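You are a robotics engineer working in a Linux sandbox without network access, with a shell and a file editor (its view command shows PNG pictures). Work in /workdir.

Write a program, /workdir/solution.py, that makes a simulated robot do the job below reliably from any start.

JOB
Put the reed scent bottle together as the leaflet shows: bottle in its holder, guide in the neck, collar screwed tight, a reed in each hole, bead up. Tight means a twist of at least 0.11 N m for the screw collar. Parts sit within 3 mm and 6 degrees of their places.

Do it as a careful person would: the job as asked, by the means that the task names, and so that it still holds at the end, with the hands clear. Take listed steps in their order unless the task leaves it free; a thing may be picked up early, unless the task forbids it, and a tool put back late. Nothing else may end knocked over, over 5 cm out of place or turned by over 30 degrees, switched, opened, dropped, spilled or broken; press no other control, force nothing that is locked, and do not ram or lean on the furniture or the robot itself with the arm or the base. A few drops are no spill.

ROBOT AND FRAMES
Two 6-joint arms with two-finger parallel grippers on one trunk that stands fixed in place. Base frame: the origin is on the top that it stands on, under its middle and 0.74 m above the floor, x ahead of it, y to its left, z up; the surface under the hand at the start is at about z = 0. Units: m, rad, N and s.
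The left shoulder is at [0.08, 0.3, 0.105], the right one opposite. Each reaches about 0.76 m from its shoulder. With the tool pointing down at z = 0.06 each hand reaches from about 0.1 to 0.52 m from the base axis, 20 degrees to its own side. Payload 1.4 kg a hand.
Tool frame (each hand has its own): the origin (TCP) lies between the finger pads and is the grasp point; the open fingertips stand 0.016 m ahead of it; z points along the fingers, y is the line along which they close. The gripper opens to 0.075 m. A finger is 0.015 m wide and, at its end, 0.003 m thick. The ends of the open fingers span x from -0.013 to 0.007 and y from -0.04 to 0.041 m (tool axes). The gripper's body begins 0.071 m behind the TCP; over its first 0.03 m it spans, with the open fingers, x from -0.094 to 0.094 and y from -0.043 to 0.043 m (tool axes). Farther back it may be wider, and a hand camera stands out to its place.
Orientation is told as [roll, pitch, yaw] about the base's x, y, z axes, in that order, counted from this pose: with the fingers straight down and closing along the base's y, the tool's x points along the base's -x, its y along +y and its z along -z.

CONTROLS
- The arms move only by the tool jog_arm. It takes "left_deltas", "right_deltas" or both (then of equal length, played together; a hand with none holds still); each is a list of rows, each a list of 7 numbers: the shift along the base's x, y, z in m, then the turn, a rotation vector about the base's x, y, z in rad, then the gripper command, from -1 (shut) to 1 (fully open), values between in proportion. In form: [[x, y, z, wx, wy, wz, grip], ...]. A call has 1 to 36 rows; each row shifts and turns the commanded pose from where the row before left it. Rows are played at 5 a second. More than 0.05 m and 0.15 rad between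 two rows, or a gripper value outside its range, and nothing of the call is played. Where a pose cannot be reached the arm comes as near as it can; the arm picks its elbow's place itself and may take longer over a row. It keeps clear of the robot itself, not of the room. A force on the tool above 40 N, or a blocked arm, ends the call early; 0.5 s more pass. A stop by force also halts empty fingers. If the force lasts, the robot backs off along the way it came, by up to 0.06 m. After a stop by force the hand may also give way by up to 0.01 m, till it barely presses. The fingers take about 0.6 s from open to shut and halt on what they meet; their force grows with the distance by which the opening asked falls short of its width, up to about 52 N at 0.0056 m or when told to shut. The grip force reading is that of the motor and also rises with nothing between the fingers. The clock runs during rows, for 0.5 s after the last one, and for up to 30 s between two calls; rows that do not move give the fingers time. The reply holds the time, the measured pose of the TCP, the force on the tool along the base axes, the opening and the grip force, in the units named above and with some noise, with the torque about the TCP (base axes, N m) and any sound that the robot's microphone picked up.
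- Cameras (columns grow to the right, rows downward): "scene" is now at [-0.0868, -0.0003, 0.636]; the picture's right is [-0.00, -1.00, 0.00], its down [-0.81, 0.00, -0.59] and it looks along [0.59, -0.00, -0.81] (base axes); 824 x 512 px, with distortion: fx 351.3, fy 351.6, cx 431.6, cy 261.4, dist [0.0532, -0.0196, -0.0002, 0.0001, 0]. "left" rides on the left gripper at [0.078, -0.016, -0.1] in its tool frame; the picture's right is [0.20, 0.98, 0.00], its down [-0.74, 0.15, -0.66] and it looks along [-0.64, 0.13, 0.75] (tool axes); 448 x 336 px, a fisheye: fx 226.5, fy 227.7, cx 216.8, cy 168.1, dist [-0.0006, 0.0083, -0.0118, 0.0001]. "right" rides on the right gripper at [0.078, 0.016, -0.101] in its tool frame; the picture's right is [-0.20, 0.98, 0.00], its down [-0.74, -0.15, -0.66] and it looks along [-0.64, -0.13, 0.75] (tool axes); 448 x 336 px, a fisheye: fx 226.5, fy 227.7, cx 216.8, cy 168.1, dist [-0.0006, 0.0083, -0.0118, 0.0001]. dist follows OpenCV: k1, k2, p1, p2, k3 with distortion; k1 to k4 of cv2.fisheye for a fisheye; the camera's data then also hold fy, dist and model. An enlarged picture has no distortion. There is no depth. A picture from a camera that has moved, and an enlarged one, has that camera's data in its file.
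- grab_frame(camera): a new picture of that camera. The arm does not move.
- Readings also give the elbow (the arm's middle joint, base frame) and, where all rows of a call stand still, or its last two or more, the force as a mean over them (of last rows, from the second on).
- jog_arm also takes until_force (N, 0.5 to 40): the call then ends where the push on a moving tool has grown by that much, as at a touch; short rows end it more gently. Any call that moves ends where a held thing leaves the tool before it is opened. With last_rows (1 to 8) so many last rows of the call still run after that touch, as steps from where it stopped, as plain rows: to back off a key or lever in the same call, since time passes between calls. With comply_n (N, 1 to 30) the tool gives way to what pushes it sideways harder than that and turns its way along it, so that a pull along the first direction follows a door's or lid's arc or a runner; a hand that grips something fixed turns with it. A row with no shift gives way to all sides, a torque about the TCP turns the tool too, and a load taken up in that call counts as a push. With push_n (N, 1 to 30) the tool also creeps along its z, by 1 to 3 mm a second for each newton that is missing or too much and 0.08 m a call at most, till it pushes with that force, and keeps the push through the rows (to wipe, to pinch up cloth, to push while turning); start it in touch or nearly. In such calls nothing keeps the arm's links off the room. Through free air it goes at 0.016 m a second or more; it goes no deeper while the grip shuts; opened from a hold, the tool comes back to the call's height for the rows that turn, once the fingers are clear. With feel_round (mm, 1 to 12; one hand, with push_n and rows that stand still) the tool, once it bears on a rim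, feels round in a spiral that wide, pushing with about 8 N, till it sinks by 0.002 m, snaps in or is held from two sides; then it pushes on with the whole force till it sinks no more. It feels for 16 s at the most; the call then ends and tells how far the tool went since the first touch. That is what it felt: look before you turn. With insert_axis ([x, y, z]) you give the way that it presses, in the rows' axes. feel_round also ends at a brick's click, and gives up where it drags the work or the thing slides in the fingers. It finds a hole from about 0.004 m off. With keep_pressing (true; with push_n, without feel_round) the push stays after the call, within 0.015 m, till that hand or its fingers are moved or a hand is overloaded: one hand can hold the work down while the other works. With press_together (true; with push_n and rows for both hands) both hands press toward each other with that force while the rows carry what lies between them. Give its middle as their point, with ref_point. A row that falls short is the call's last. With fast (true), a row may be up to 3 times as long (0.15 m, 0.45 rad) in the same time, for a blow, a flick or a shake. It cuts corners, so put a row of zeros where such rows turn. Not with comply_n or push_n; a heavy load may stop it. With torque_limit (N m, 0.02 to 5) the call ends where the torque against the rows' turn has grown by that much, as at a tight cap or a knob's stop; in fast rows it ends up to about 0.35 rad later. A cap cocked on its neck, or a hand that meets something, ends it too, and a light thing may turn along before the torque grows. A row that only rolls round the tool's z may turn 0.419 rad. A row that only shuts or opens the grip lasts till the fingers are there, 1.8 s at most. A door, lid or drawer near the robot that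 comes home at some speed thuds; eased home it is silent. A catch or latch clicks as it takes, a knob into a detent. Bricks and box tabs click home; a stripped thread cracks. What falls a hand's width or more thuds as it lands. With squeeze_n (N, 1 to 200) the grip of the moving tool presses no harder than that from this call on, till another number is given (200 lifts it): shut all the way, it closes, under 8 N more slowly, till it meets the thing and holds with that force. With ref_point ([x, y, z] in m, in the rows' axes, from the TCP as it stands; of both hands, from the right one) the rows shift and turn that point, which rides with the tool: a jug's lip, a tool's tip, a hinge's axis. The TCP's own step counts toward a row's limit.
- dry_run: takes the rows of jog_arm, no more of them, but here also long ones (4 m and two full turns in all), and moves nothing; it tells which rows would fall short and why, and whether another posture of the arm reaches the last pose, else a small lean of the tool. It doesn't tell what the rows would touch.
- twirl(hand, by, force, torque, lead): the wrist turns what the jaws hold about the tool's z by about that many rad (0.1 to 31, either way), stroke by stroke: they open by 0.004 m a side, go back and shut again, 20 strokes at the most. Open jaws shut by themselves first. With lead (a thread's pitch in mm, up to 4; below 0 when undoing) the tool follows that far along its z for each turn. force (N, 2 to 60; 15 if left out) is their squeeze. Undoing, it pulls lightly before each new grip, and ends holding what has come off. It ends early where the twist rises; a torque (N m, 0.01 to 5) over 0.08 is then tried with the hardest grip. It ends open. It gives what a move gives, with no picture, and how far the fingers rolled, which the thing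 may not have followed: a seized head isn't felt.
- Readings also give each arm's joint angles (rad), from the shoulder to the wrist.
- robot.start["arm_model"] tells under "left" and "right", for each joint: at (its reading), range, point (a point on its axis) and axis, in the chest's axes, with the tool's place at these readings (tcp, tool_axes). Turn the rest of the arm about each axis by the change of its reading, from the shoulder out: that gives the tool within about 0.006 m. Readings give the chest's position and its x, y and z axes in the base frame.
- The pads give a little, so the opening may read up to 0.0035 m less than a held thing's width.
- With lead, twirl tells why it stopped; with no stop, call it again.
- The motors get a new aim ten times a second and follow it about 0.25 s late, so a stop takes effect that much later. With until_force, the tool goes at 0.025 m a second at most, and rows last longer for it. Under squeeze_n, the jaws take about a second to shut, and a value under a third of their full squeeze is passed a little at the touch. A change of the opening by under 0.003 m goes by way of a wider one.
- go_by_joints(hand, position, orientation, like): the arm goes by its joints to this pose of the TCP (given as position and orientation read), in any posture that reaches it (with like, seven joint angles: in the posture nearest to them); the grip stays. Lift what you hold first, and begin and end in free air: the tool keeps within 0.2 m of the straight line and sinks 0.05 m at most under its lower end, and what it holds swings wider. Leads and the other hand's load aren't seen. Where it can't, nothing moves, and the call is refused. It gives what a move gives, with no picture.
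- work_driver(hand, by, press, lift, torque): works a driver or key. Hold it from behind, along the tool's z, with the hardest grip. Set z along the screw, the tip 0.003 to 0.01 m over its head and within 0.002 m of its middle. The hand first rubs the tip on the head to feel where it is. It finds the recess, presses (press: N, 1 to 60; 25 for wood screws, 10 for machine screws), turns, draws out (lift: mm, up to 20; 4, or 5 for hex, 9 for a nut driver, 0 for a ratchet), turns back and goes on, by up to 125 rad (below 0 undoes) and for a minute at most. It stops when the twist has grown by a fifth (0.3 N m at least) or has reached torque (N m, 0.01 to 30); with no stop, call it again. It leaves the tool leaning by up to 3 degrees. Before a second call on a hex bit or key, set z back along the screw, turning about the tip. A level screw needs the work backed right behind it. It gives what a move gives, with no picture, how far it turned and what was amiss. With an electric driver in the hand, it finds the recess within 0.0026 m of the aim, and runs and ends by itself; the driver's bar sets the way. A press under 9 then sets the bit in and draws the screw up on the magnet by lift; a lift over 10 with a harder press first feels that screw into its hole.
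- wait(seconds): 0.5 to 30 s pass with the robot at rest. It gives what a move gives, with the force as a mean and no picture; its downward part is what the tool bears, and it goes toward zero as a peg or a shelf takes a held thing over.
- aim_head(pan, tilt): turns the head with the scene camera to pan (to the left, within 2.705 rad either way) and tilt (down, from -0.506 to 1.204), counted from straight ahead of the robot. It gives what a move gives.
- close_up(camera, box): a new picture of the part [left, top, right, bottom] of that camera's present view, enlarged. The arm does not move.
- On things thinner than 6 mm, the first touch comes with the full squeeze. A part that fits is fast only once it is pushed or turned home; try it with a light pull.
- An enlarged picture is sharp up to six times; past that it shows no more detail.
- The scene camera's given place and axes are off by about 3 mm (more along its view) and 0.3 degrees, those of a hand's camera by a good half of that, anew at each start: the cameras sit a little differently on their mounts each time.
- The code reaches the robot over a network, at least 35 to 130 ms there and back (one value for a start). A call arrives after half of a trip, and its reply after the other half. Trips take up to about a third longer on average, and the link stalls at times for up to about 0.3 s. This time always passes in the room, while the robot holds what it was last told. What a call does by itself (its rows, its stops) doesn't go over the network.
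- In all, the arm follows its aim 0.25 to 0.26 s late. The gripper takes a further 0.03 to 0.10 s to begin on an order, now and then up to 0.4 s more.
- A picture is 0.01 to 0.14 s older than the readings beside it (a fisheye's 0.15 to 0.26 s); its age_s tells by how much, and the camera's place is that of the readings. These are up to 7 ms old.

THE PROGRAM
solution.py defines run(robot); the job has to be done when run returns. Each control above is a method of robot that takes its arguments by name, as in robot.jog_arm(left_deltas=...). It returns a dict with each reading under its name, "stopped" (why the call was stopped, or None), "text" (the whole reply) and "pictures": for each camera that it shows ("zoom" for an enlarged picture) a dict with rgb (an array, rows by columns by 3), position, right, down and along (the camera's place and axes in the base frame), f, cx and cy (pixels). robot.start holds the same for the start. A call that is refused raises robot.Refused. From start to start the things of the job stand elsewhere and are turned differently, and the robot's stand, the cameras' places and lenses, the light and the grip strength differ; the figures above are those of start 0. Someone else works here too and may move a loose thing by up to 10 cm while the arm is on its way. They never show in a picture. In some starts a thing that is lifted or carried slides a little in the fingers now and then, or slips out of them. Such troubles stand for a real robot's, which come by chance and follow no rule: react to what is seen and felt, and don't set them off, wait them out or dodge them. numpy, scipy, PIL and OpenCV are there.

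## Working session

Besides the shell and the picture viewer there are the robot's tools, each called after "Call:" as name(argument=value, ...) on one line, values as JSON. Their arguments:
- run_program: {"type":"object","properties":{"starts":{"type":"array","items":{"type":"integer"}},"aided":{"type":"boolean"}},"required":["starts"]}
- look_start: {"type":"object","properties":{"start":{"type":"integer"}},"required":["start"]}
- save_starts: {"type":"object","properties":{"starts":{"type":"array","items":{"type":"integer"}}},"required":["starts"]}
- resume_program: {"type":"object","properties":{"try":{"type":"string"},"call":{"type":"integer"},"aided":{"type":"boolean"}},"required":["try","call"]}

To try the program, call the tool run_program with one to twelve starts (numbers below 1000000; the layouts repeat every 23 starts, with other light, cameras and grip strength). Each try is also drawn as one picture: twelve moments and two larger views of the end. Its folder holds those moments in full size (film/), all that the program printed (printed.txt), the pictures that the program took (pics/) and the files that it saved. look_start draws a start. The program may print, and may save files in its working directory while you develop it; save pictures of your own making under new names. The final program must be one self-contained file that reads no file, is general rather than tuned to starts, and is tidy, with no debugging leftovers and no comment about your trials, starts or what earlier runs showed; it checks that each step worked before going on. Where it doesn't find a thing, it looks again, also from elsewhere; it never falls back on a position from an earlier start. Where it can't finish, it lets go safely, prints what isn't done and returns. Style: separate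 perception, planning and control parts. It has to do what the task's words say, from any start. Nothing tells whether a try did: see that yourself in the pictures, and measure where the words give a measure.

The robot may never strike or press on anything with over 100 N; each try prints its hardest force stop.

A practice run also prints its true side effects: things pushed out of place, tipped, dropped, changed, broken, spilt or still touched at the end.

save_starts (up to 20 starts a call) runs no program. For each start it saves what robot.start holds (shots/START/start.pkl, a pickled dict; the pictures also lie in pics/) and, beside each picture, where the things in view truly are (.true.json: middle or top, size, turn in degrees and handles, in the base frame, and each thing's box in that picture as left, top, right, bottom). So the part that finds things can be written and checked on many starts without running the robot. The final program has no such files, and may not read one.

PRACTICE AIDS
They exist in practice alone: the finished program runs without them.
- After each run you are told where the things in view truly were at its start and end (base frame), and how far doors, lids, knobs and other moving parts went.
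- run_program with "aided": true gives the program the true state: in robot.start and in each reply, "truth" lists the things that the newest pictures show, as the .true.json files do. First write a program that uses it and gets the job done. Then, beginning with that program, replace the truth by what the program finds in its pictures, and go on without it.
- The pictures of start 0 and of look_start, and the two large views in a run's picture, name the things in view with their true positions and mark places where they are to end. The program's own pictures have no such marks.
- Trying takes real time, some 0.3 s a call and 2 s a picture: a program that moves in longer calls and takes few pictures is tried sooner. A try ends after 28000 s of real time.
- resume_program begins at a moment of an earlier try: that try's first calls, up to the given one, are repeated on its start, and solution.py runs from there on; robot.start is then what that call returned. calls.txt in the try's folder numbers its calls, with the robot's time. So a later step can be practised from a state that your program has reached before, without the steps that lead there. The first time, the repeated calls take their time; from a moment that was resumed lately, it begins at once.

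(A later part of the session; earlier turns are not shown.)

```bash
cd /workdir; cat src/d_control.py
```

```text
# =============================================================================
# Control
# =============================================================================

class Hand:
    """One arm with its gripper and its camera.

    Friction holds each joint anywhere within a band round its aim. A moving joint is therefore aimed
    past its goal by half that band, and afterwards at the band's middle, where it stays put while
    other joints move. Every move scatters the joints that take part, so fine moves use few of them.
    """
    FRICTION = np.array([0.006, 0.017, 0.016, 0.022, 0.021, 0.012])
    SCATTER = 0.002
    SHOULDER = np.eye(6)[1]
    ROWS = 36

    def __init__(self, robot, side):
        self.robot, self.side = robot, side
        self.model = ArmModel(1 if side == 'left' else -1)
        self.camera = Camera(robot, side)
        self._read(robot.start)
        self.aim, self.aim_is_known = self.joints, False
        self.bias, self.friction = np.zeros(6), self.FRICTION.copy()
        self.stuck = np.zeros(6)    # how many times in a row each joint has not followed
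        self.command = 1.0
        self.load = None            # the held thing, in the tool's frame
        self.other = None           # the other hand
        self.parked = self.mirrored([0, *PARKED[1:]])

        self.model.mount = self.camera.lens.pose = inv(self.model.read_tool(self.joints)) @ self.camera.lens.pose
        self.model.learn_mount(self.camera.lens, self.opening)

    def _read(self, reply):
        turn = Rotation.from_euler('xyz', reply[f'{self.side}_orientation']).as_matrix() @ DOWN
        self.joints = self.model.read_joints(pose(reply[f'{self.side}_position'], turn))
        self.opening, self.torque = reply[f'{self.side}_grip_width'], reply[f'{self.side}_wrist_torque']
        return reply

    @property
    def tool(self):
        return self.model.tool(self.joints)

    @property
    def held(self):
        return self.load.moved(self.tool)

    @property
    def fingertip(self):
        """The lowest point of the fingers, midway between them."""
        balls = np.array(self.parts()[-4::2])
        lowest = balls[:, (balls[..., 2] - balls[..., 3]).mean(0).argmin()].mean(0)
        return lowest[:3] - lowest[3] * Z

    def parts(self):
        return self.model.parts(self.joints, self.opening)

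    def mirrored(self, posture):
        """This arm's form of a posture of the left arm."""
        return np.where(ArmModel.UNLOADED, self.model.sign, 1) * posture

    @property
    def is_parked(self):
        return np.abs(self.joints - self.parked).max() < 0.1

    def close_up(self, points, margin):
        self.camera.lens.pose = self.model.camera(self.joints)
        self.camera.correction = self.camera.lens.pose @ inv(self.model.read_tool(self.joints) @ self.model.mount)
        return self.camera.close_up(points, margin).hide(self.parts()[-4:])

    def _jog(self, rows, **options):
        for first in range(0, len(rows), self.ROWS):
            chunk = [[*map(float, row), float(self.command)] for row in rows[first:first + self.ROWS]]
            reply = self._read(self.robot.jog_arm(**{f'{self.side}_deltas': chunk}, **options))
            why = reply['stopped'] or ''
            if why:
                self.lose_aim()
            if self.load and ('left the tool' in why or self.opening < PART_OF[self.load.shape].slimmest):
                lost, self.load = self.load, None
                raise Trouble(f'the {lost.shape.name} has slipped out of the fingers')
            if why:
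                raise Trouble(f'the {self.side} arm {why}')

    def lose_aim(self):
        """Notes that the robot has set the arm's aim by itself."""
        self.aim, self.aim_is_known = self.joints + self.bias, False

    def regain_aim(self):
        """In free air, sets the arm's aim to where it stands."""
        if self.aim_is_known:
            return
        tool, sign, aim = self.model.read_tool(self.joints), self.model.sign, self.joints
        like = [-sign * aim[0], aim[1], 0, aim[2], aim[3], sign * aim[4] + np.pi / 2, sign * aim[5]]
        try:
            self._read(self.robot.go_by_joints(
                hand=self.side, position=tool[:3, 3].tolist(), like=[float(angle) for angle in like],
                orientation=Rotation.from_matrix(tool[:3, :3] @ DOWN).as_euler('xyz').tolist()))
        except self.robot.Refused:
            return
        self.aim, self.aim_is_known = aim, True

    def _aim_at(self, aims):
        aims = np.clip(aims, LOW + 0.003, HIGH - 0.003)
        tools, rows = self.model.read_tool(np.vstack([self.aim, aims])), []
        for start, end in zip(tools, tools[1:]):
            twist = twist_between(start, end, start[:3, 3])
            count = 1 + int(max(np.linalg.norm(twist[:3]) / 0.048, np.linalg.norm(twist[3:]) / 0.145))
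            rows += [twist / count] * count
        self.aim = aims[-1]
        self._jog(rows)

    def _drive(self, postures, touching=False, rest=2):
        """Plays one row for each posture. Moves in free air also teach the joints' bias and friction."""
        aims, at, before, bearing = [], self.joints, self.joints, np.zeros(6)
        for posture in postures:
            moves = np.abs(posture - at) > 0.001
            bearing, at = np.where(moves, np.sign(posture - at), bearing), np.where(moves, posture, at)
            aims.append(np.where(bearing, at + self.bias + bearing * (self.friction + 0.002 * self.stuck), self.aim))
        self._aim_at(aims + aims[-1:] * rest + [np.where(bearing, at + self.bias, self.aim)])
        if self.aim_is_known and np.abs(at - self.joints).max() > 0.12:
            self.lose_aim()
            raise Trouble(f'the {self.side} arm fell short of its goal')
        if self.aim_is_known and not touching:
            stuck = (self.joints - before) * bearing < 0.25 * np.minimum(np.abs(at - before), 0.01)
            miss = np.clip(at - self.joints + 0.002 * bearing * self.stuck, -0.02, 0.02) * np.abs(bearing)
            scatter = np.clip(miss, -0.005, 0.005)
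            self.stuck = np.where(bearing, stuck * np.minimum(self.stuck + 1, 2), self.stuck)
            self.bias = np.clip(self.bias + 0.2 * scatter + 0.6 * (miss - scatter), -0.05, 0.05)
            self.friction = np.clip(self.friction + 0.15 * scatter * bearing, 0.4 * self.FRICTION, 1.8 * self.FRICTION)

    def follow(self, way, speed=0.16, touching=False, rest=2):
        """Moves through a list of postures, starting and ending gently."""
        way = np.array([self.joints, *way])
        places = self.model.read_tool(way)[:, :3, 3]
        lengths = np.maximum(np.linalg.norm(np.diff(places, axis=0), axis=1), 0.3 * np.abs(np.diff(way, axis=0)).max(1))
        along = np.r_[0, np.cumsum(lengths + 1e-9)]
        time = np.linspace(0, 1, 3 + int(6 * along[-1] / speed))[1:]
        share = time - 0.7 * np.sin(2 * np.pi * time) / (2 * np.pi) * np.abs(2 * time - 1)
        self._drive(np.array([np.interp(share * along[-1], along, angles) for angles in way.T]).T, touching, rest)

    def line(self, tool):
        """The postures that take the tool straight to a pose."""
        start = self.tool
        twist = twist_between(start, tool, start[:3, 3])
        count = 1 + int(max(np.linalg.norm(twist[:3]) / 0.012, np.linalg.norm(twist[3:]) / 0.08))
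        way = [self.model.joints_for(twisted(start, twist * k / count, start[:3, 3])) for k in range(1, count + 1)]
        if any(posture is None for posture in way):
            raise Trouble(f'the {self.side} arm cannot reach that far')
        return way

    def glide(self, tool, speed=0.06, touching=False):
        self.follow(self.line(tool), speed, touching)

    def swing(self, tool, centre, turn, shift=np.zeros(3), touching=False):
        """Turns the tool from a pose about an upright axis, as a screw turns."""
        count = 1 + int(abs(turn) / 0.1)
        way = [self.model.joints_for(twisted(tool, np.r_[shift, turn * Z] * k / count, centre)) for k in range(1, count + 1)]
        if any(posture is None for posture in way):
            raise Trouble(f'the {self.side} arm cannot turn that far')
        self.follow(way, 0.2 if touching else 0.25, touching)

    def dipped(self, joints, point, height):
        """The posture at which the shoulder alone has brought a point of the tool's frame to a height."""
        for _ in range(3):
            place = apply(self.model.tool(joints), point)
            lever = (place - self.model.base) @ heading(joints[0]) - JOINT_PLACES[1, 0]
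            joints = joints + (place[2] - height) / lever * self.SHOULDER
        return joints

    def dip(self, point, height, tries=1):
        """Lowers a point of the tool's frame to a height by the shoulder alone, aiming lower where it stays short."""
        aim = height
        for _ in range(tries):
            self.follow([self.dipped(self.joints, point, aim)], 0.025, touching=True)
            shortfall = apply(self.tool, point)[2] - height
            if shortfall < 0.002:
                break
            aim -= shortfall

    def line_up(self, tool, point, tolerance, hover=0.0, tries=8):
        """Nudges the arm till the tool has a pose, or hovers so that a dip will give it that pose.

        The tolerance is a twist about a point of the tool's frame. Tells whether any nudge was needed.
        """
        height = apply(tool, point)[2]

        def miss_at(joints):
            there = self.model.tool(self.dipped(joints, point, height) if hover else joints)
            miss = twist_between(there, tool, apply(there, point))
            miss[2] = height + hover - apply(self.model.tool(joints), point)[2]
            return miss / tolerance

        def cost(step):
            return np.square(miss - slopes @ step).sum() + np.square(self.SCATTER * slopes[:, step != 0]).sum()

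        for count in range(tries):
            miss = miss_at(self.joints)
            if np.abs(miss).max() < (1 + 0.1 * (count - 1) if count else 1.3):
                return count > 0
            slopes = np.array([miss - miss_at(self.joints + step) for step in 1e-4 * np.eye(6)]).T / 1e-4
            steps = [chosen * np.linalg.lstsq(slopes * chosen, miss, rcond=None)[0]
                     for chosen in map(np.array, itertools.product((1, 0), repeat=6)) if chosen.any()]
            self._drive(np.linspace(self.joints, self.joints + min(steps, key=cost), 3)[1:], rest=1)
        return True

    def rise(self):
        """Goes straight up and back, which needs no knowledge of the table."""
        tool, axis = self.tool, np.cross(heading(self.joints[0]), Z)
        way = [self.model.read_joints(twisted(tool, np.r_[0.04 * k * Z, 0.24 * k * axis], tool[:3, 3])) for k in range(1, 5)]
        self.follow([joints for joints in way if leeway(joints) > 0] + [np.r_[self.joints[0], PARKED[1:]]])
        self.regain_aim()

    def open_to(self, opening):
        self.command = np.clip(2 * opening / WIDEST - 1, -1, 1)
        self._jog([np.zeros(6)])

    def grip(self, force):
        self.command = -1.0
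        self._jog([np.zeros(6)] * 2, squeeze_n=force)
```

```bash
cd /workdir; cat src/e_job.py
```

```text
# =============================================================================
# The job
# =============================================================================

TRIES = 5
FIRM, TIGHT = 0.2, 0.3      # N m as read, with the wrist's friction in it


def is_tight(twists):
    """Whether the twists read so far show the collar to be tight: a high one, or a run of firm ones."""
    return max(twists, default=0) > TIGHT or sum(twist > FIRM for twist in twists) >= 6


class Job:
    """The steps of the leaflet, each checked, and tried again after a trouble."""

    def __init__(self, robot):
        self.troubles = Trouble, robot.Refused
        self.hands = left, right = Hand(robot, 'left'), Hand(robot, 'right')
        left.other, right.other = right, left
        self.world = World()
        self.observer = Observer(robot, self.hands, self.world)
        self.planner = Planner(self.hands, self.world)
        self.calibrated = set()
        self.turn_left, self.tightened = THREAD_TURN, False
        self.lookout, self.lookout_flaws = None, 0.0    # the hand that stands watching the guide
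        self.doubts = []

    # ---- Getting about ------------------------------------------------------

    def travel(self, hand, joints):
        """Goes to a posture; a watching arm that is in the way is parked first."""
        if joints is None:
            raise Trouble(f'the {hand.side} arm cannot reach that far')
        if self.lookout is hand.other and self.planner.space(hand, load=hand.load).gap_to_other_arm(joints) < 0.04:
            self.park(hand.other)
        try:
            way = self.planner.way(hand, joints)
        except Trouble:
            if self.lookout is not hand.other:
                raise
            self.park(hand.other)
            way = self.planner.way(hand, joints)
        hand.follow(way, 0.11 if hand.load else 0.16, rest=3)

    def park(self, hand):
        if self.lookout is hand:
            self.lookout = None
        if not hand.is_parked:
            self.travel(hand, hand.parked)
        hand.regain_aim()

    def calibrate(self, hand, shape=HOLDER):
        """Learns an arm's errors from two looks at the holder or the rack, unless that is done."""
        if (hand, shape) in self.calibrated:
            return
        hand.open_to(WIDEST)
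        for joints in self.planner.two_looks(hand, self.world[shape]):
            self.travel(hand, joints)
            self.observer.look_at(hand, self.world[shape], FIXED if shape is HOLDER else STANDING, 0.03)
        self.calibrated.add((hand, shape))

    # ---- Finding things -----------------------------------------------------

    def look_around(self, is_seen):
        """Tries to see something in a wide view, if need be with the head turned and an arm moved away."""
        if is_seen(self.observer.overview()):
            return True
        for hand in self.hands[::-1]:
            try:
                if is_seen(self.observer.overview(0.6 * hand.model.sign, 1.1)):
                    return True
                with suppress(Trouble):
                    self.travel(hand, hand.mirrored(LEANING))
                if is_seen(self.observer.overview(0.5 * hand.model.sign, 1.0)):
                    return True
            finally:
                self.observer.overview()
                self.park(hand)
        return False

    def survey(self, *shapes):
        missing = list(shapes)

        def all_seen(wide):
            for shape in list(missing):
                if self.observer.find(shape, wide, missing):
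                    missing.remove(shape)
            return not missing

        if not self.look_around(all_seen):
            raise Trouble(f'the {missing[0].name} is not to be seen')

    def survey_reeds(self):
        self.world.reeds = []
        self.look_around(lambda wide: self.observer.find_reeds())

    def follow_holder(self):
        if not self.observer.holder_is_near():
            self.survey(HOLDER)

    def make_room(self):
        """Takes the arms out of the head's view, as far aside as the room allows."""
        for hand in self.hands:
            hand.rise()
        self.observer.look_at_room()
        for hand in self.hands:
            hand.parked = self.planner.plan_parking(hand)
            self.park(hand)

    def first_survey(self):
        self.observer.look_at_room()
        self.survey(HOLDER)
        self.observer.level_head()
        self.survey(RACK, BOTTLE, GUIDE, COLLAR)
        self.survey_reeds()

    # ---- Bottle, guide and collar ---------------------------------------------

    def take_hold(self, hand, thing):
        """Shuts the fingers on a thing that lies between them."""
        part = PART_OF[thing.shape]
        hand.grip(part.squeeze)
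        if abs(hand.opening + 0.001 - part.width) > 0.003:
            raise Trouble(f'the fingers did not close on the {part.shape.name} as they should')
        hand.load = between_pads(thing.moved(inv(hand.tool)))

    def pick(self, hand, part, tilt, yaw):
        clear = part.shape.height - part.tip_height

        def grasp():
            return held_frame(self.world[part.shape], yaw) @ part.grip(tilt)

        hand.open_to(part.opening)
        self.travel(hand, hand.model.joints_for(hand.model.raised(grasp(), max(0.045, clear + 0.015))))
        for lift in (min(clear + 0.004, 0.02), 0):
            self.world.note(self.observer.look_at(hand, self.world[part.shape], LOOSE, 0.02 if lift else 0.01))
            hand.glide(shifted(grasp(), lift * Z))
        hand.line_up(grasp(), np.zeros(3), [0.0012, 0.0012, 0.0007, 0.025, 0.025, 0.03])
        self.take_hold(hand, self.world[part.shape])
        del self.world.things[part.shape]
        hand.glide(shifted(hand.tool, 0.045 * Z))
        self.observer.measure_load(hand, hand.close_up(hand.held.hull, 0.008), afresh=True)

    def let_go(self, hand, thing):
        """Opens the fingers and rises from the held thing, which is left as given."""
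        part, hand.load = PART_OF[thing.shape], None
        if part is A_REED:
            self.world.reeds.append(thing)
        else:
            self.world.note(thing)
        hand.open_to(part.width + 0.016)
        hand.glide(hand.model.raised(hand.tool, part.shape.height - part.tip_height + 0.014))

    def set_down(self, hand, stop, yaw):
        """Leaves the held thing on the table."""
        tool = held_frame(stop, yaw) @ grip_of(hand.load)
        self.travel(hand, hand.model.joints_for(shifted(tool, 0.035 * Z)))
        hand.glide(shifted(tool, 0.008 * Z))
        hand.dip(hand.load.middle, stop.middle[2] - 0.006)
        self.let_go(hand, hand.held)

    def put(self, hand, part, yaw):
        """Lowers the held part into its place and lets go."""
        holder = self.world[HOLDER]

        def tool_at(lift):
            place = apply(holder.pose, (part.seat + lift) * Z)
            held_yaw = hand.load.moved(tool_holding(hand.load, place, yaw)).yaw
            return tool_holding(hand.load, place, yaw + (wrap(holder.yaw - held_yaw, np.pi / 2) if part is THE_BOTTLE else 0))

        self.travel(hand, hand.model.joints_for(tool_at(part.clear + 0.018)))
        holder = self.observer.look_at_holder(hand)
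        hover = max(0.005, 0.4 * part.rim)
        hand.glide(tool_at(part.rim + hover))
        tolerance = [0.0006, 0.0006, 0.0016, 0.015, 0.015, 0.015 if part is THE_BOTTLE else 0.2]
        for _ in range(4):
            holder = self.observer.look_at_holder(hand)
            if not hand.line_up(tool_at(part.rim), hand.load.position, tolerance, hover):
                break
        hand.dip(hand.load.position, holder.position[2] + part.seat + part.rim - 0.005, tries=2)
        hand.glide(tool_at(-0.003), 0.025, touching=True)
        holder = self.observer.look_at_holder(hand, load_shows=part is not THE_BOTTLE)
        miss = apply(inv(holder.pose), hand.held.position) - part.seat * Z
        dbg('seen at', miss * 1000)
        if np.linalg.norm(miss) > part.rim / 2:
            raise Trouble(f'the {part.shape.name} did not go home')
        self.let_go(hand, hand.held.moved(self.world[HOLDER].pose @ inv(holder.pose)))

    def fit_part(self, part):
        """Puts the bottle, the guide or the collar in its place."""
        for _ in range(5):
            miss = np.inf if self.world.is_on_table(part.shape) else self.observer.height_in_place(part.shape, part.seat)
            if miss < 0.0022:
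                self.world.assembled.append(part.shape)
                return
            if miss == np.inf:
                self.survey(part.shape)
            plan = self.planner.plan_transfer(part)
            dbg(part.shape.name, plan.hand.side, plan.tilt, plan.take_yaw, plan.put_yaw, plan.stop and plan.stop.middle * 1000)
            self.calibrate(plan.hand)
            self.pick(plan.hand, part, plan.tilt, plan.take_yaw)
            if plan.stop is None:
                self.put(plan.hand, part, plan.put_yaw)
            else:
                self.set_down(plan.hand, plan.stop, plan.put_yaw)
            self.park(plan.hand)
        raise Trouble(f'the {part.shape.name} does not sit in its place')

    # ---- Screwing the collar tight ----------------------------------------------

    def find_collar(self, hand):
        """The collar's place for the hand; its height also checks how far it is still to be turned."""
        place = self.observer.look_at_collar(hand)
        by_height = THREAD_TURN * (1 + (self.world[COLLAR].position[2] - THE_COLLAR.seat) / THREAD_DEPTH)
        dbg('turn left', self.turn_left, 'by height', by_height)
        self.turn_left = np.clip(self.turn_left, by_height - 1.6, by_height + 1.6)
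        return place

    def tighten(self):
        """Screws the collar down in long strokes, then in small steps till the twist says that it is tight."""
        hand, tilt, first, last = self.planner.plan_strokes()
        dbg('strokes', hand.side, tilt, first, last)
        grip, yaw = THE_COLLAR.grip(tilt), (first + last) / 2
        self.calibrate(hand)
        hand.open_to(THE_COLLAR.opening)
        self.travel(hand, hand.model.joints_for(hand.model.raised(upright(self.world[COLLAR].position, yaw) @ grip, 0.04)))
        place = self.find_collar(hand)
        hand.glide(upright(place, yaw) @ grip)
        twists = []
        while not is_tight(twists):
            start = min(first, max(last + self.turn_left + 0.8, (first + last) / 2))
            hand.swing(upright(place, yaw) @ grip, place, start - yaw)
            place, yaw = self.find_collar(hand), start
            hand.line_up(upright(place, yaw) @ grip, np.zeros(3), [0.001, 0.001, 0.0013, 0.025, 0.025, 0.03])
            hand.grip(THE_COLLAR.squeeze)
            while not is_tight(twists) and yaw - last > 0.03:
                if len(twists) > 50:
                    raise Trouble('the collar does not get tight')
                turn = min(max(self.turn_left - 0.15, 0.04), yaw - last)
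                sink = THREAD_PITCH * turn / (2 * np.pi) * Z
                hand.swing(upright(place, yaw) @ grip, place, -turn, -sink, touching=True)
                place, yaw = place - sink, yaw - turn
                twists.append(hand.torque[2])
                self.turn_left -= turn
                dbg('  turned %.2f left %.2f twist %.2f' % (turn, self.turn_left, twists[-1]))
            self.world.note(Thing(COLLAR, upright([*self.world[COLLAR].position[:2], place[2]])))
            hand.open_to(THE_COLLAR.opening)
        hand.glide(hand.model.raised(hand.tool, 0.04))
        self.park(hand)
        self.follow_holder()
        if self.observer.height_in_place(COLLAR, THE_COLLAR.seat - THREAD_DEPTH) > 0.0018:
            raise Trouble('the collar is stiff but not down')
        self.tightened = True

    # ---- Reeds --------------------------------------------------------------

    def prepare_reeds(self):
        """Measures the guide's holes and the reeds in the rack."""
        if self.observer.height_in_place(GUIDE, THE_GUIDE.seat) > 0.0022:
            raise Trouble('the guide does not show in the neck')
        self.survey(RACK)
        self.survey_reeds()

    def take_reed(self):
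        """Takes a reed by its bead and draws it out of the rack. Gives the hand that holds it."""
        hand, reed, tilt, yaw = self.planner.plan_reed(self.observer.head.lens.eye)
        if self.lookout is not hand.other:
            self.lookout = None
            self.park(hand.other)
        dbg('reed', hand.side, tilt, yaw, reed.position * 1000)
        self.calibrate(hand)
        self.calibrate(hand, RACK)
        hand.open_to(A_REED.opening)

        def grasp():
            return held_frame(reed, yaw) @ A_REED.grip(tilt)

        self.travel(hand, hand.model.joints_for(shifted(grasp(), 0.04 * Z)))
        self.observer.look_at_reed(hand, reed)
        hand.glide(shifted(grasp(), 0.018 * Z))
        hand.glide(grasp(), 0.04)
        hand.line_up(grasp(), np.zeros(3), [0.0015, 0.0015, 0.0012, 0.025, 0.025, 0.04])
        self.take_hold(hand, reed)
        self.world.reeds.remove(reed)
        taken_at = hand.tool
        for shift in self.planner.way_out(reed):
            hand.glide(shifted(taken_at, shift), 0.05, touching=True)
        return hand

    def bring_reed(self, hand):
        """Takes the held reed to beside the guide and the other hand to where it can watch. Gives the plan."""
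        watcher = hand.other
        tolerated = self.lookout_flaws + 1 if self.lookout is watcher else -np.inf
        plan = self.planner.plan_insertion(hand, self.observer.head.lens.eye, tolerated)
        dbg('  hole', plan.hole, 'yaw %.2f' % plan.yaw, 'flaws %.2f' % plan.flaws, (plan.stage - self.world.guide_top) * 1000)
        lookout = watcher.joints if plan.lookout is None else plan.lookout
        self.travel(hand, hand.model.joints_for(tool_holding(hand.load, plan.stage, plan.yaw)))
        if plan.lookout is not None or self.lookout is not watcher:
            watcher.open_to(WIDEST)
            self.travel(watcher, lookout)
            self.observer.begin_watch(watcher)
            self.lookout, self.lookout_flaws = watcher, plan.flaws
        return plan

    def enter_hole(self, hand, plan, earlier):
        """Brings the held reed's tip over its hole and a little way into it."""
        def tool_at(height):
            return tool_holding(hand.load, [*self.world.hole(plan.hole)[:2], height], plan.yaw)

        top = self.world.guide_top[2]
        hand.glide(tool_holding(hand.load, plan.stage, plan.yaw))
        for _ in range(3):
            hand.glide(tool_at(top + 0.011), 0.04)
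            for _ in range(5):
                self.observer.measure_reed_over(hand, earlier)
                if not hand.line_up(tool_at(top), hand.load.position, [0.0008, 0.0008, 0.002, 0.02, 0.02, 0.2], 0.008, 4):
                    break
            for tries in (1, 2):
                hand.dip(hand.load.position, top - 0.009, tries)
                self.observer.measure_reed_over(hand, earlier)
                miss = apply(inv(hand.held.pose), self.world.hole(plan.hole))
                dbg('  in hole', miss * 1000, 'lean %.3f' % lean_of(hand.held.pose))
                if np.hypot(*miss[:2]) > 0.0022:
                    break
                if miss[2] > 0.005:
                    return
            dbg('Trouble: missed once')
            hand.glide(shifted(hand.tool, (top + 0.011 - hand.held.position[2]) * Z), 0.04, touching=True)
        raise Trouble('the reed missed its hole')

    def lower_reed(self, hand, plan):
        """Lowers a reed that has entered its hole as far as the other beads leave room for the fingers."""
        height = A_REED.seat + max(REED_LENGTH + 0.003 - (hand.fingertip - hand.held.position)[2], 0)
        tool = tool_holding(hand.load, [*self.world.hole(plan.hole)[:2], height], plan.yaw)
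        self.world.placed[plan.hole], hand.load = self.world.reed_in(plan.hole), None
        hand.glide(tool, 0.04, touching=True)

    def settle_reed(self, hand, number, earlier):
        """Checks that a reed has gone down its hole, and taps it where its bead has caught on the others."""
        for _ in range(3):
            reed, is_proud = self.observer.look_at_hole(hand.other, number, earlier)
            if reed is None:
                break
            self.world.placed[number] = reed
            if not is_proud:
                return
            dbg('Trouble: proud')
            hand.open_to(0.004)
            top, fingertip = apply(reed.pose, REED_LENGTH * Z), apply(inv(hand.tool), hand.fingertip)
            hand.glide(shifted(hand.tool, top + 0.03 * Z - hand.fingertip))
            hand.dip(fingertip, top[2] + 0.002)
            hand.glide(shifted(hand.tool, 0.04 * Z))
        if number not in self.world.placed:
            raise Trouble('the reed has fallen beside its hole')
        self.doubts.append('one reed was not seen to go all the way down')

    def place_reed(self):
        hand = next((hand for hand in self.hands if hand.load), None) or self.take_reed()
        plan = self.bring_reed(hand)
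        earlier = self.observer.measure_reed_beside(hand)
        try:
            self.enter_hole(hand, plan, earlier)
            self.lower_reed(hand, plan)
        except Trouble as trouble:
            if hand.load:
                raise
            print(f'Trouble: {trouble}.')
        hand.open_to(A_REED.opening)
        hand.glide(shifted(hand.tool, 0.04 * Z))
        hand.regain_aim()
        self.settle_reed(hand, plan.hole, earlier)

    # ---- Troubles -----------------------------------------------------------

    def worker_first(self):
        return sorted(self.hands, key=lambda hand: hand is self.lookout)

    def withdraw(self, hand, keep_reed=True):
        """Takes a hand up from its work and parks it, having left on the table what it holds."""
        if hand.load is None and hand.command == -1:
            hand.open_to(hand.opening + 0.016)
        if not hand.is_parked:
            with suppress(Trouble):
                hand.glide(self.planner.plan_rise(hand), touching=True)
            hand.regain_aim()
        if hand.load and not (keep_reed and hand.load.shape is REED):
            self.set_down(hand, *self.planner.plan_rest(hand))
        self.park(hand)

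    def recover(self):
        """Clears the view and finds again whatever may have been moved."""
        for hand in self.worker_first():
            self.withdraw(hand)
        self.follow_holder()
        self.survey(RACK, *(part.shape for part in PARTS if part.shape not in self.world.assembled
                            and self.observer.height_in_place(part.shape, part.seat) == np.inf))
        self.survey_reeds()

    def persist(self, step, *arguments):
        for count in range(TRIES):
            self.planner.whim = 1.5 * max(count - 1, 0)
            try:
                if count:
                    self.recover()
                return step(*arguments)
            except self.troubles as trouble:
                print(f'Trouble: {trouble}.')
        raise Trouble(f'{TRIES} tries in a row went wrong')

    def assemble(self):
        self.make_room()
        self.persist(self.first_survey)
        for part in PARTS:
            self.persist(self.fit_part, part)
        self.persist(self.tighten)
        self.persist(self.prepare_reeds)
        while len(self.world.placed) < REED_COUNT:
            self.persist(self.place_reed)

    def clear_hands(self):
        """Leaves on the table whatever is still held, and parks both arms."""
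        for hand in self.worker_first() * 2:
            with suppress(*self.troubles):
                self.withdraw(hand, keep_reed=False)

    def report(self):
        undone = [f'the {part.shape.name} is not in place' for part in PARTS if part.shape not in self.world.assembled]
        if not self.tightened:
            undone.append('the collar is not tight')
        if len(self.world.placed) < REED_COUNT:
            undone.append(f'the guide holds only {len(self.world.placed)} of the {REED_COUNT} reeds')
        undone += [f'the {hand.side} hand still holds the {hand.load.shape.name}' for hand in self.hands if hand.load]
        print(f'Not done: {"; ".join(undone)}.' if undone else 'Done: the reed scent bottle is put together.')
        for doubt in self.doubts:
            print(f'Not sure: {doubt}.')


def run(robot):
    job = Job(robot)
    try:
        job.assemble()
    except job.troubles as trouble:
        print(f'Giving up: {trouble}.')
    finally:
        job.clear_hands()
        job.report()
```

```bash
cd /workdir; cat src/c_plans.py
```

```text
STANDING_TILTS = (0.0, 0.15, 0.3, 0.45, 0.6, 0.8)   # of the tool against the axis of a part
LYING_TILTS = (0.8, 1.0, 1.2, 1.57, -0.8, -1.0, -1.2, -1.57)
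REED_TILTS = (0.9, 0.75, 1.05, 1.2, 1.35, 1.5, -0.9, -0.7, -1.2, -1.5)
REED_STAGE = 0.130          # the height of a reed's tip as it comes to the guide
REED_RELEASE = A_REED.seat + REED_LENGTH + 0.004 - A_REED.tip_height    # keeps the fingers over the other beads


def held_frame(thing, yaw):
    """The frame by which a thing is held at a yaw: z is its axis, squared to the table, and the fingers close along y."""
    axis, across = unit(thing.axis * [1, 1, 0]) if lies(thing.pose) else Z, heading(yaw + np.pi / 2)
    if thing.shape is BOTTLE:
        across = max((sign * face for face in thing.pose[:3, :2].T for sign in (1, -1)), key=across.dot) * [1, 1, 0]
    across, height = unit(across - axis * (across @ axis)), PART_OF[thing.shape].tip_height
    point = apply(thing.pose, height * Z)
    if lies(thing.pose):
        point[2] = max(point[2], 0.012)
    return pose(point - height * axis, np.c_[np.cross(across, axis), across, axis])


def between_pads(load):
    """A held thing, in the tool's frame, as the flat pads centre and square it."""
    up = unit(load.axis * [1, 0, 1])
    square = np.c_[np.cross(Y, up), Y, up]
    yaw = azimuth(square.T @ load.pose[:3, 0])
    if load.shape is BOTTLE:
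        yaw -= wrap(yaw, np.pi / 2)
    grasp = -load.position @ load.axis
    return Thing(load.shape, pose(apply(load.pose, grasp * Z) * [1, 0, 1] - grasp * up, square @ rot(yaw * Z)))


def grip_of(load):
    """The tool's pose in the frame by which its load is held."""
    return upright(np.zeros(3), -azimuth(np.cross(load.pose[1, :3], Z))) @ inv(load.pose)


def tool_holding(load, position, yaw):
    """The tool's pose, turned to a yaw, at which its load stands upright at a position."""
    return upright(position, yaw) @ grip_of(load)


def viewpoints(space, points, distances, tilts):
    """Postures from which an arm's camera faces one of some points, the best first, each with its cost."""
    found, model = [], space.model
    space.floor = 0.05
    for point, distance, roll, tilt, aside in itertools.product(
            points, distances, np.arange(-1.6, 1.7, 0.4), tilts, (0.25, 0.45)):
        turn = rot((azimuth(point - model.base) + roll) * Z) @ rot(-tilt * Y) @ DOWN
        tool = pose(point - turn @ (model.mount[:3, 3] + distance * unit(np.array([-aside, 0, 1]))), turn)
        cost, joints = space.cost([tool], 0.035)
        if joints is not None:
            found.append((cost + 10 * distance + abs(tilt - tilts[0]), joints))
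    return sorted(found, key=lambda pair: pair[0])


def best_yaw(space, thing, grip, shifts):
    """The cheapest yaw for holding a thing where it is and at some shifts from there, with its cost."""
    if lies(thing.pose):
        yaws = azimuth(thing.axis) + np.array([0, np.pi])
    elif thing.shape is BOTTLE:
        yaws = thing.yaw + np.arange(4) * np.pi / 2
    else:
        yaws = azimuth(thing.position - space.model.base) + np.arange(-2.0, 2.1, 0.25)
    return min((space.cost([shifted(held_frame(thing, yaw) @ grip, shift) for shift in (0 * Z, *shifts)], 0.002)[0], yaw)
               for yaw in yaws)


@dataclass
class Transfer:
    """One carry of a part: to its seat, or to a stop on the table where it is gripped anew."""
    hand: object
    tilt: float
    take_yaw: float
    put_yaw: float
    stop: Thing = None


@dataclass
class Insertion:
    """How a held reed goes into a hole."""
    yaw: float
    hole: int
    stage: np.ndarray       # where its tip is measured first, beside the guide
    lookout: np.ndarray     # the posture of the watching arm, or None where that may stay
    flaws: float            # of the view from there


class Planner:
    """Chooses hands, grips, viewpoints and ways."""

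    def __init__(self, hands, world):
        self.hands, self.world = hands, world
        self.whim = 0.0

    def space(self, hand, opening=None, load=None, without=(), other_arm=None):
        return Space(hand.model, self.world.others(*without), self.world.table_sides,
                     hand.other.parts() if other_arm is None else other_arm,
                     hand.opening if opening is None else opening, load, self.whim)

    def space_alone(self, hand, opening, without):
        """The room that a hand has once the other one is parked."""
        return self.space(hand, opening, None, without, hand.other.model.parts(hand.other.parked, WIDEST))

    def plan_parking(self, hand):
        """The parked posture, swung aside as far as the room allows."""
        postures = np.array([hand.mirrored([swing, *PARKED[1:]]) for swing in np.linspace(PARKED[0], 0, 9)])
        return postures[np.argmax(self.space(hand, WIDEST).clearance(postures) > 0.02)]

    def way(self, hand, joints):
        """A way to a posture; it passes over a loose bottle, wherever that may have been moved to."""
        space = self.space(hand, load=hand.load)
        if BOTTLE not in self.world.assembled and not hand.load:
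            space.floor = BOTTLE.height - 0.015
        return space.path(hand.joints, joints)[1:]

    def plan_rise(self, hand):
        """A pose straight over the hand's, if the arm has room there."""
        above = hand.model.raised(hand.tool, 0.04)
        now, then = self.space(hand).clearance(np.array([hand.joints, hand.model.joints_for(above, rounds=1)]))
        if then < min(now - 0.003, 0.015):
            raise Trouble(f'the {hand.side} arm has no room to rise')
        return above

    def two_looks(self, hand, thing):
        """Two unlike postures from which a hand's camera sees the holder or the rack."""
        if thing.shape is HOLDER:
            points, tilts = [thing.middle], (0, 0.2, 0.4, 0.6, 0.8)
        else:
            points = apply(thing.pose, [[-0.05, 0, 0.04], [0.05, 0, 0.04]])
            tilts = (0, 0.3, 0.6, 0.9) if lies(thing.pose) else (0.6, 0.9, 0.3, 0)
        chosen = []
        for _, joints in viewpoints(self.space(hand, WIDEST), points, (0.23, 0.32), tilts):
            if all(np.abs(joints - before).max() > 0.7 for before in chosen):
                chosen.append(joints)
        return chosen[:2]

    # ---- Bottle, guide and collar ---------------------------------------------

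    def holds(self, thing, keys, lift=0.05):
        """For pairs of a hand and a tilt, the cost and yaw of each that can hold a part at its pose."""
        part, found = PART_OF[thing.shape], {}
        in_holder = np.hypot(*(thing.middle - self.world[HOLDER].middle)[:2]) < 0.04
        without = [thing.shape] + (self.world.assembled if in_holder else [])
        for hand, tilt in keys:
            cost, yaw = best_yaw(self.space(hand, part.opening, without=without), thing, part.grip(tilt), [lift * Z])
            if cost < np.inf:
                found[hand, tilt] = cost + 0.75 * abs(tilt), yaw
        return found

    def first_holds(self, thing):
        return self.holds(thing, itertools.product(self.hands, LYING_TILTS if lies(thing.pose) else STANDING_TILTS))

    def resting_places(self, shape, near, on_side, count):
        """Poses for a thing on the table with room round it, at a number of places near a point."""
        grid = np.array([[x, y, 0] for x in np.arange(0.12, 0.43, 0.02) for y in np.arange(-0.44, 0.45, 0.02)])
        others = self.world.others(*[shape] * (shape is not REED))
        room = np.min([thing.distance(grid + 0.02 * Z) for thing in others], axis=0)
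        for hand in self.hands:
            room = np.minimum(room, np.linalg.norm((grid - hand.model.base)[:, :2], axis=1) - 0.1)
        cost = np.linalg.norm((grid - near)[:, :2], axis=1) + 6 * np.maximum(0.08 - room, 0)
        places = [grid[k] for k in np.argsort(cost) if room[k] > 0.05][:3 * count:3]
        for place, turn in itertools.product(places, range(8 if on_side else 2 if shape is BOTTLE else 1)):
            thing = on_table(shape, place, on_side).turned(turn * np.pi / 4)
            if all(other.distance(thing.hull).min() > 0.015 for other in others):
                yield thing

    def plan_transfer(self, part):
        """A carry to the part's seat or, where one grip cannot do that, to a stop that is a step nearer."""
        def carry(takes, target, lift=0.05):
            puts = self.holds(target, takes, lift)
            key = min(puts, key=lambda key: takes[key][0] + puts[key][0], default=None)
            return key and Transfer(*key, takes[key][1], puts[key][1])

        def carry_home(takes):
            return carry(takes, Thing(part.shape, self.world[HOLDER].pose @ pose(part.seat * Z)), part.clear + 0.02)

        source = self.world[part.shape]
        takes = self.first_holds(source)
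        transfer = carry_home({key: hold for key, hold in takes.items() if 0 <= key[1] <= STANDING_TILTS[-1]})
        if transfer:
            return transfer
        middle = np.array([0.24, 0, 0])
        for stop in self.resting_places(part.shape, middle, False, 24 if lies(source.pose) else 8):
            transfer = carry(takes, stop)
            if transfer and carry_home(self.first_holds(stop)):
                transfer.stop = stop
                return transfer
        for stop in self.resting_places(part.shape, middle, True, 12) if lies(source.pose) else ():
            transfer = carry(takes, stop)
            if transfer and carry(self.first_holds(stop), on_table(part.shape, stop.middle * [1, 1, 0])):
                transfer.stop = stop
                return transfer
        raise Trouble(f'no hand can bring the {part.shape.name}')

    def plan_rest(self, hand):
        """A free place where the hand can leave its load on the table, and the yaw for that."""
        held = hand.held
        space = self.space(hand, PART_OF[held.shape].opening)
        for stop in self.resting_places(held.shape, held.middle, held.shape is REED or lies(held.pose), 40):
            stop = stop.moved(pose(0.016 * Z)) if held.shape is REED else stop
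            cost, yaw = best_yaw(space, stop, grip_of(hand.load), [0.05 * Z])
            if cost < np.inf:
                return stop, yaw
        raise Trouble(f'there is no place for the {held.shape.name}')

    def plan_strokes(self):
        """The hand, its tilt and the first and last yaw of the longest clockwise stroke round the collar."""
        place, plans = self.world[COLLAR].position, []
        for hand, tilt in itertools.product(self.hands, STANDING_TILTS[:4]):
            space = self.space(hand, THE_COLLAR.opening, without=self.world.assembled)
            yaws = azimuth(place - hand.model.base) + np.arange(1.65, -1.66, -0.15)
            free = [space.cost([upright(place + lift * Z, yaw) @ THE_COLLAR.grip(tilt) for lift in (0.002, -0.006)],
                               0.008)[0] < np.inf for yaw in yaws]
            for is_free, run in itertools.groupby(zip(free, yaws), key=lambda pair: pair[0]):
                run = [yaw for _, yaw in run]
                if is_free and run[0] - run[-1] > 0.5:
                    plans.append((run[0] - run[-1] - 2 * tilt, hand, tilt, run[0], run[-1]))
        if not plans:
            raise Trouble('no hand has room to turn the collar')
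        return max(plans, key=lambda plan: plan[0])[1:]

    # ---- Reeds --------------------------------------------------------------

    @property
    def watched(self):
        """Points that both cameras have to see while a reed goes in."""
        return self.world.guide_top + np.linspace(0, 0.08, 5)[:, None] * Z

    def way_out(self, reed):
        """The shifts, each from where it is taken, that bring a reed into free air."""
        if not lies(reed.pose):
            return [0.055 * Z]
        pull = 0.043 * unit(reed.axis * [1, 1, 0])
        return [pull, pull + 0.04 * Z] if self.world.is_racked(reed) else [0.055 * Z]

    def over_guide(self, grip, yaw):
        """The tool's poses with a reed over the guide and with the reed in it."""
        return [upright([*self.world.guide_top[:2], z], yaw) @ grip for z in (REED_STAGE, REED_RELEASE)]

    def reed_yaw(self, hand, grip, head):
        """The cheapest yaw at which a hand can lower a reed into the guide in the head's sight, with its cost."""
        space, options = self.space_alone(hand, A_REED.opening, self.world.placed.values()), [(np.inf, 0.0)]
        for aside in np.arange(-2.0, 2.1, 0.25):
            yaw = azimuth(self.world.guide_top - hand.model.base) + aside
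            cost, joints = space.cost(self.over_guide(grip, yaw), 0.006)
            if joints is not None:
                gap = sight_gap(head, self.watched, hand.model.parts(joints, A_REED.opening))
                options.append((cost + 60 * max(0.025 - gap, 0) + 2 * (abs(aside) > 1.3), yaw))
        return min(options)

    def plan_reed(self, head):
        """The hand, the reed, the tilt and the yaw with which to take the next reed."""
        plans = []
        for hand, tilt in itertools.product(self.hands[::-1], REED_TILTS):
            dislike = 2 * (hand.side == 'left') + 3 * (tilt < 0)
            if any(plan[0] < dislike + 0.7 for plan in plans):
                continue
            put_cost, _ = self.reed_yaw(hand, A_REED.grip(tilt), head)
            for reed in self.world.reeds if put_cost < np.inf else ():
                cost, yaw = best_yaw(self.space_alone(hand, A_REED.opening, [reed]), reed, A_REED.grip(tilt), self.way_out(reed))
                if cost < np.inf:
                    plans.append((cost + put_cost + dislike + 0.5 * abs(abs(tilt) - 0.9), hand, reed, tilt, yaw))
        if not plans:
            raise Trouble('no hand can bring a reed')
        return min(plans, key=lambda plan: plan[0])[1:]

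    def plan_lookout(self, watcher, head, high, low, tolerated):
        """A posture in which one arm sees the guide from another side than the head, and the flaws of that view.

        The working arm is given by its parts with the reed over the guide and with the reed in it.
        Where the present posture has fewer flaws than are tolerated, None is given for it.
        """
        watched = self.watched
        space = self.space(watcher, WIDEST, other_arm=[np.vstack(both) for both in zip(high, low)])

        def flaws(joints):
            eye, own = watcher.model.camera(joints)[:3, 3], watcher.model.parts(joints, WIDEST)
            between = abs(np.sin(azimuth(eye - watched[0]) - azimuth(head - watched[0])))
            gap = min(sight_gap(eye, watched, high), sight_gap(head, watched, own))
            against = sum(share_against(start, watched + 0.02 * Z, high + own) for start in (eye, head))
            return (8 * (1 - between) + 4 * max(0.55 - unit(eye - watched[0])[2], 0) + 80 * max(0.04 - gap, 0)
                    + 5 * against + 80 * max(0.075 - space.clearance(joints[None])[0], 0))

        if flaws(watcher.joints) < tolerated:
            return None, flaws(watcher.joints)
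        options = viewpoints(space, watched[2:3], (0.24, 0.29, 0.34), (0.6, 0.4, 0.8, 1.0, 0.2))
        if not options:
            raise Trouble('the other hand has no place to watch from')
        _, joints = min(options, key=lambda pair: pair[0] + flaws(pair[1]))
        return joints, flaws(joints)

    def plan_approach(self, hand, yaw, eyes, other_arm):
        """The next hole, and a place beside the guide that both eyes see freely and that is open toward it."""
        world, space, options = self.world, self.space(hand, load=hand.load, other_arm=other_arm), []
        for way in map(heading, np.arange(0, 2 * np.pi, np.pi / 8)):
            stage = np.r_[(world.guide_top + 0.045 * way)[:2], REED_STAGE]
            cost, joints = space.cost([tool_holding(hand.load, stage, yaw)], 0.008)
            if joints is None:
                continue
            arms, stem = hand.model.parts(joints, hand.opening) + other_arm, stage + np.linspace(0, 0.09, 10)[:, None] * Z
            for eye in eyes:
                sight = unit((eye - stage) * [1, 1, 0])
                cost += 3 * max(0.6 - abs(np.cross(sight, way)[2]), 0) - 0.2 * sight @ way + 4 * share_against(eye, stem, arms) ** 2
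            for number in set(range(REED_COUNT)) - set(world.placed):
                track = np.linspace(stage, world.hole(number), 20)
                if all(np.linalg.norm((track - world.hole(other))[:, :2], axis=1).min() > 0.0113 for other in world.placed):
                    options.append((cost + 5 * (world.hole(number) - world.guide_top) @ way, number, stage))
        if not options:
            raise Trouble('there is no open way to a hole')
        dbg('  approach cost %.2f' % min(option[0] for option in options))
        return min(options, key=lambda option: option[0])[1:]

    def plan_insertion(self, hand, head, tolerated):
        watcher, grip = hand.other, grip_of(hand.load)
        cost, yaw = self.reed_yaw(hand, grip, head)
        if cost == np.inf:
            raise Trouble('the hand cannot hold the reed over the guide')
        high, low = (hand.model.parts(hand.model.joints_for(tool), A_REED.opening) for tool in self.over_guide(grip, yaw))
        lookout, flaws = self.plan_lookout(watcher, head, high, low, tolerated)
        joints = watcher.joints if lookout is None else lookout
        hole, stage = self.plan_approach(hand, yaw, [head, watcher.model.camera(joints)[:3, 3]], watcher.model.parts(joints, WIDEST))
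        return Insertion(yaw, hole, stage, lookout, flaws)
```

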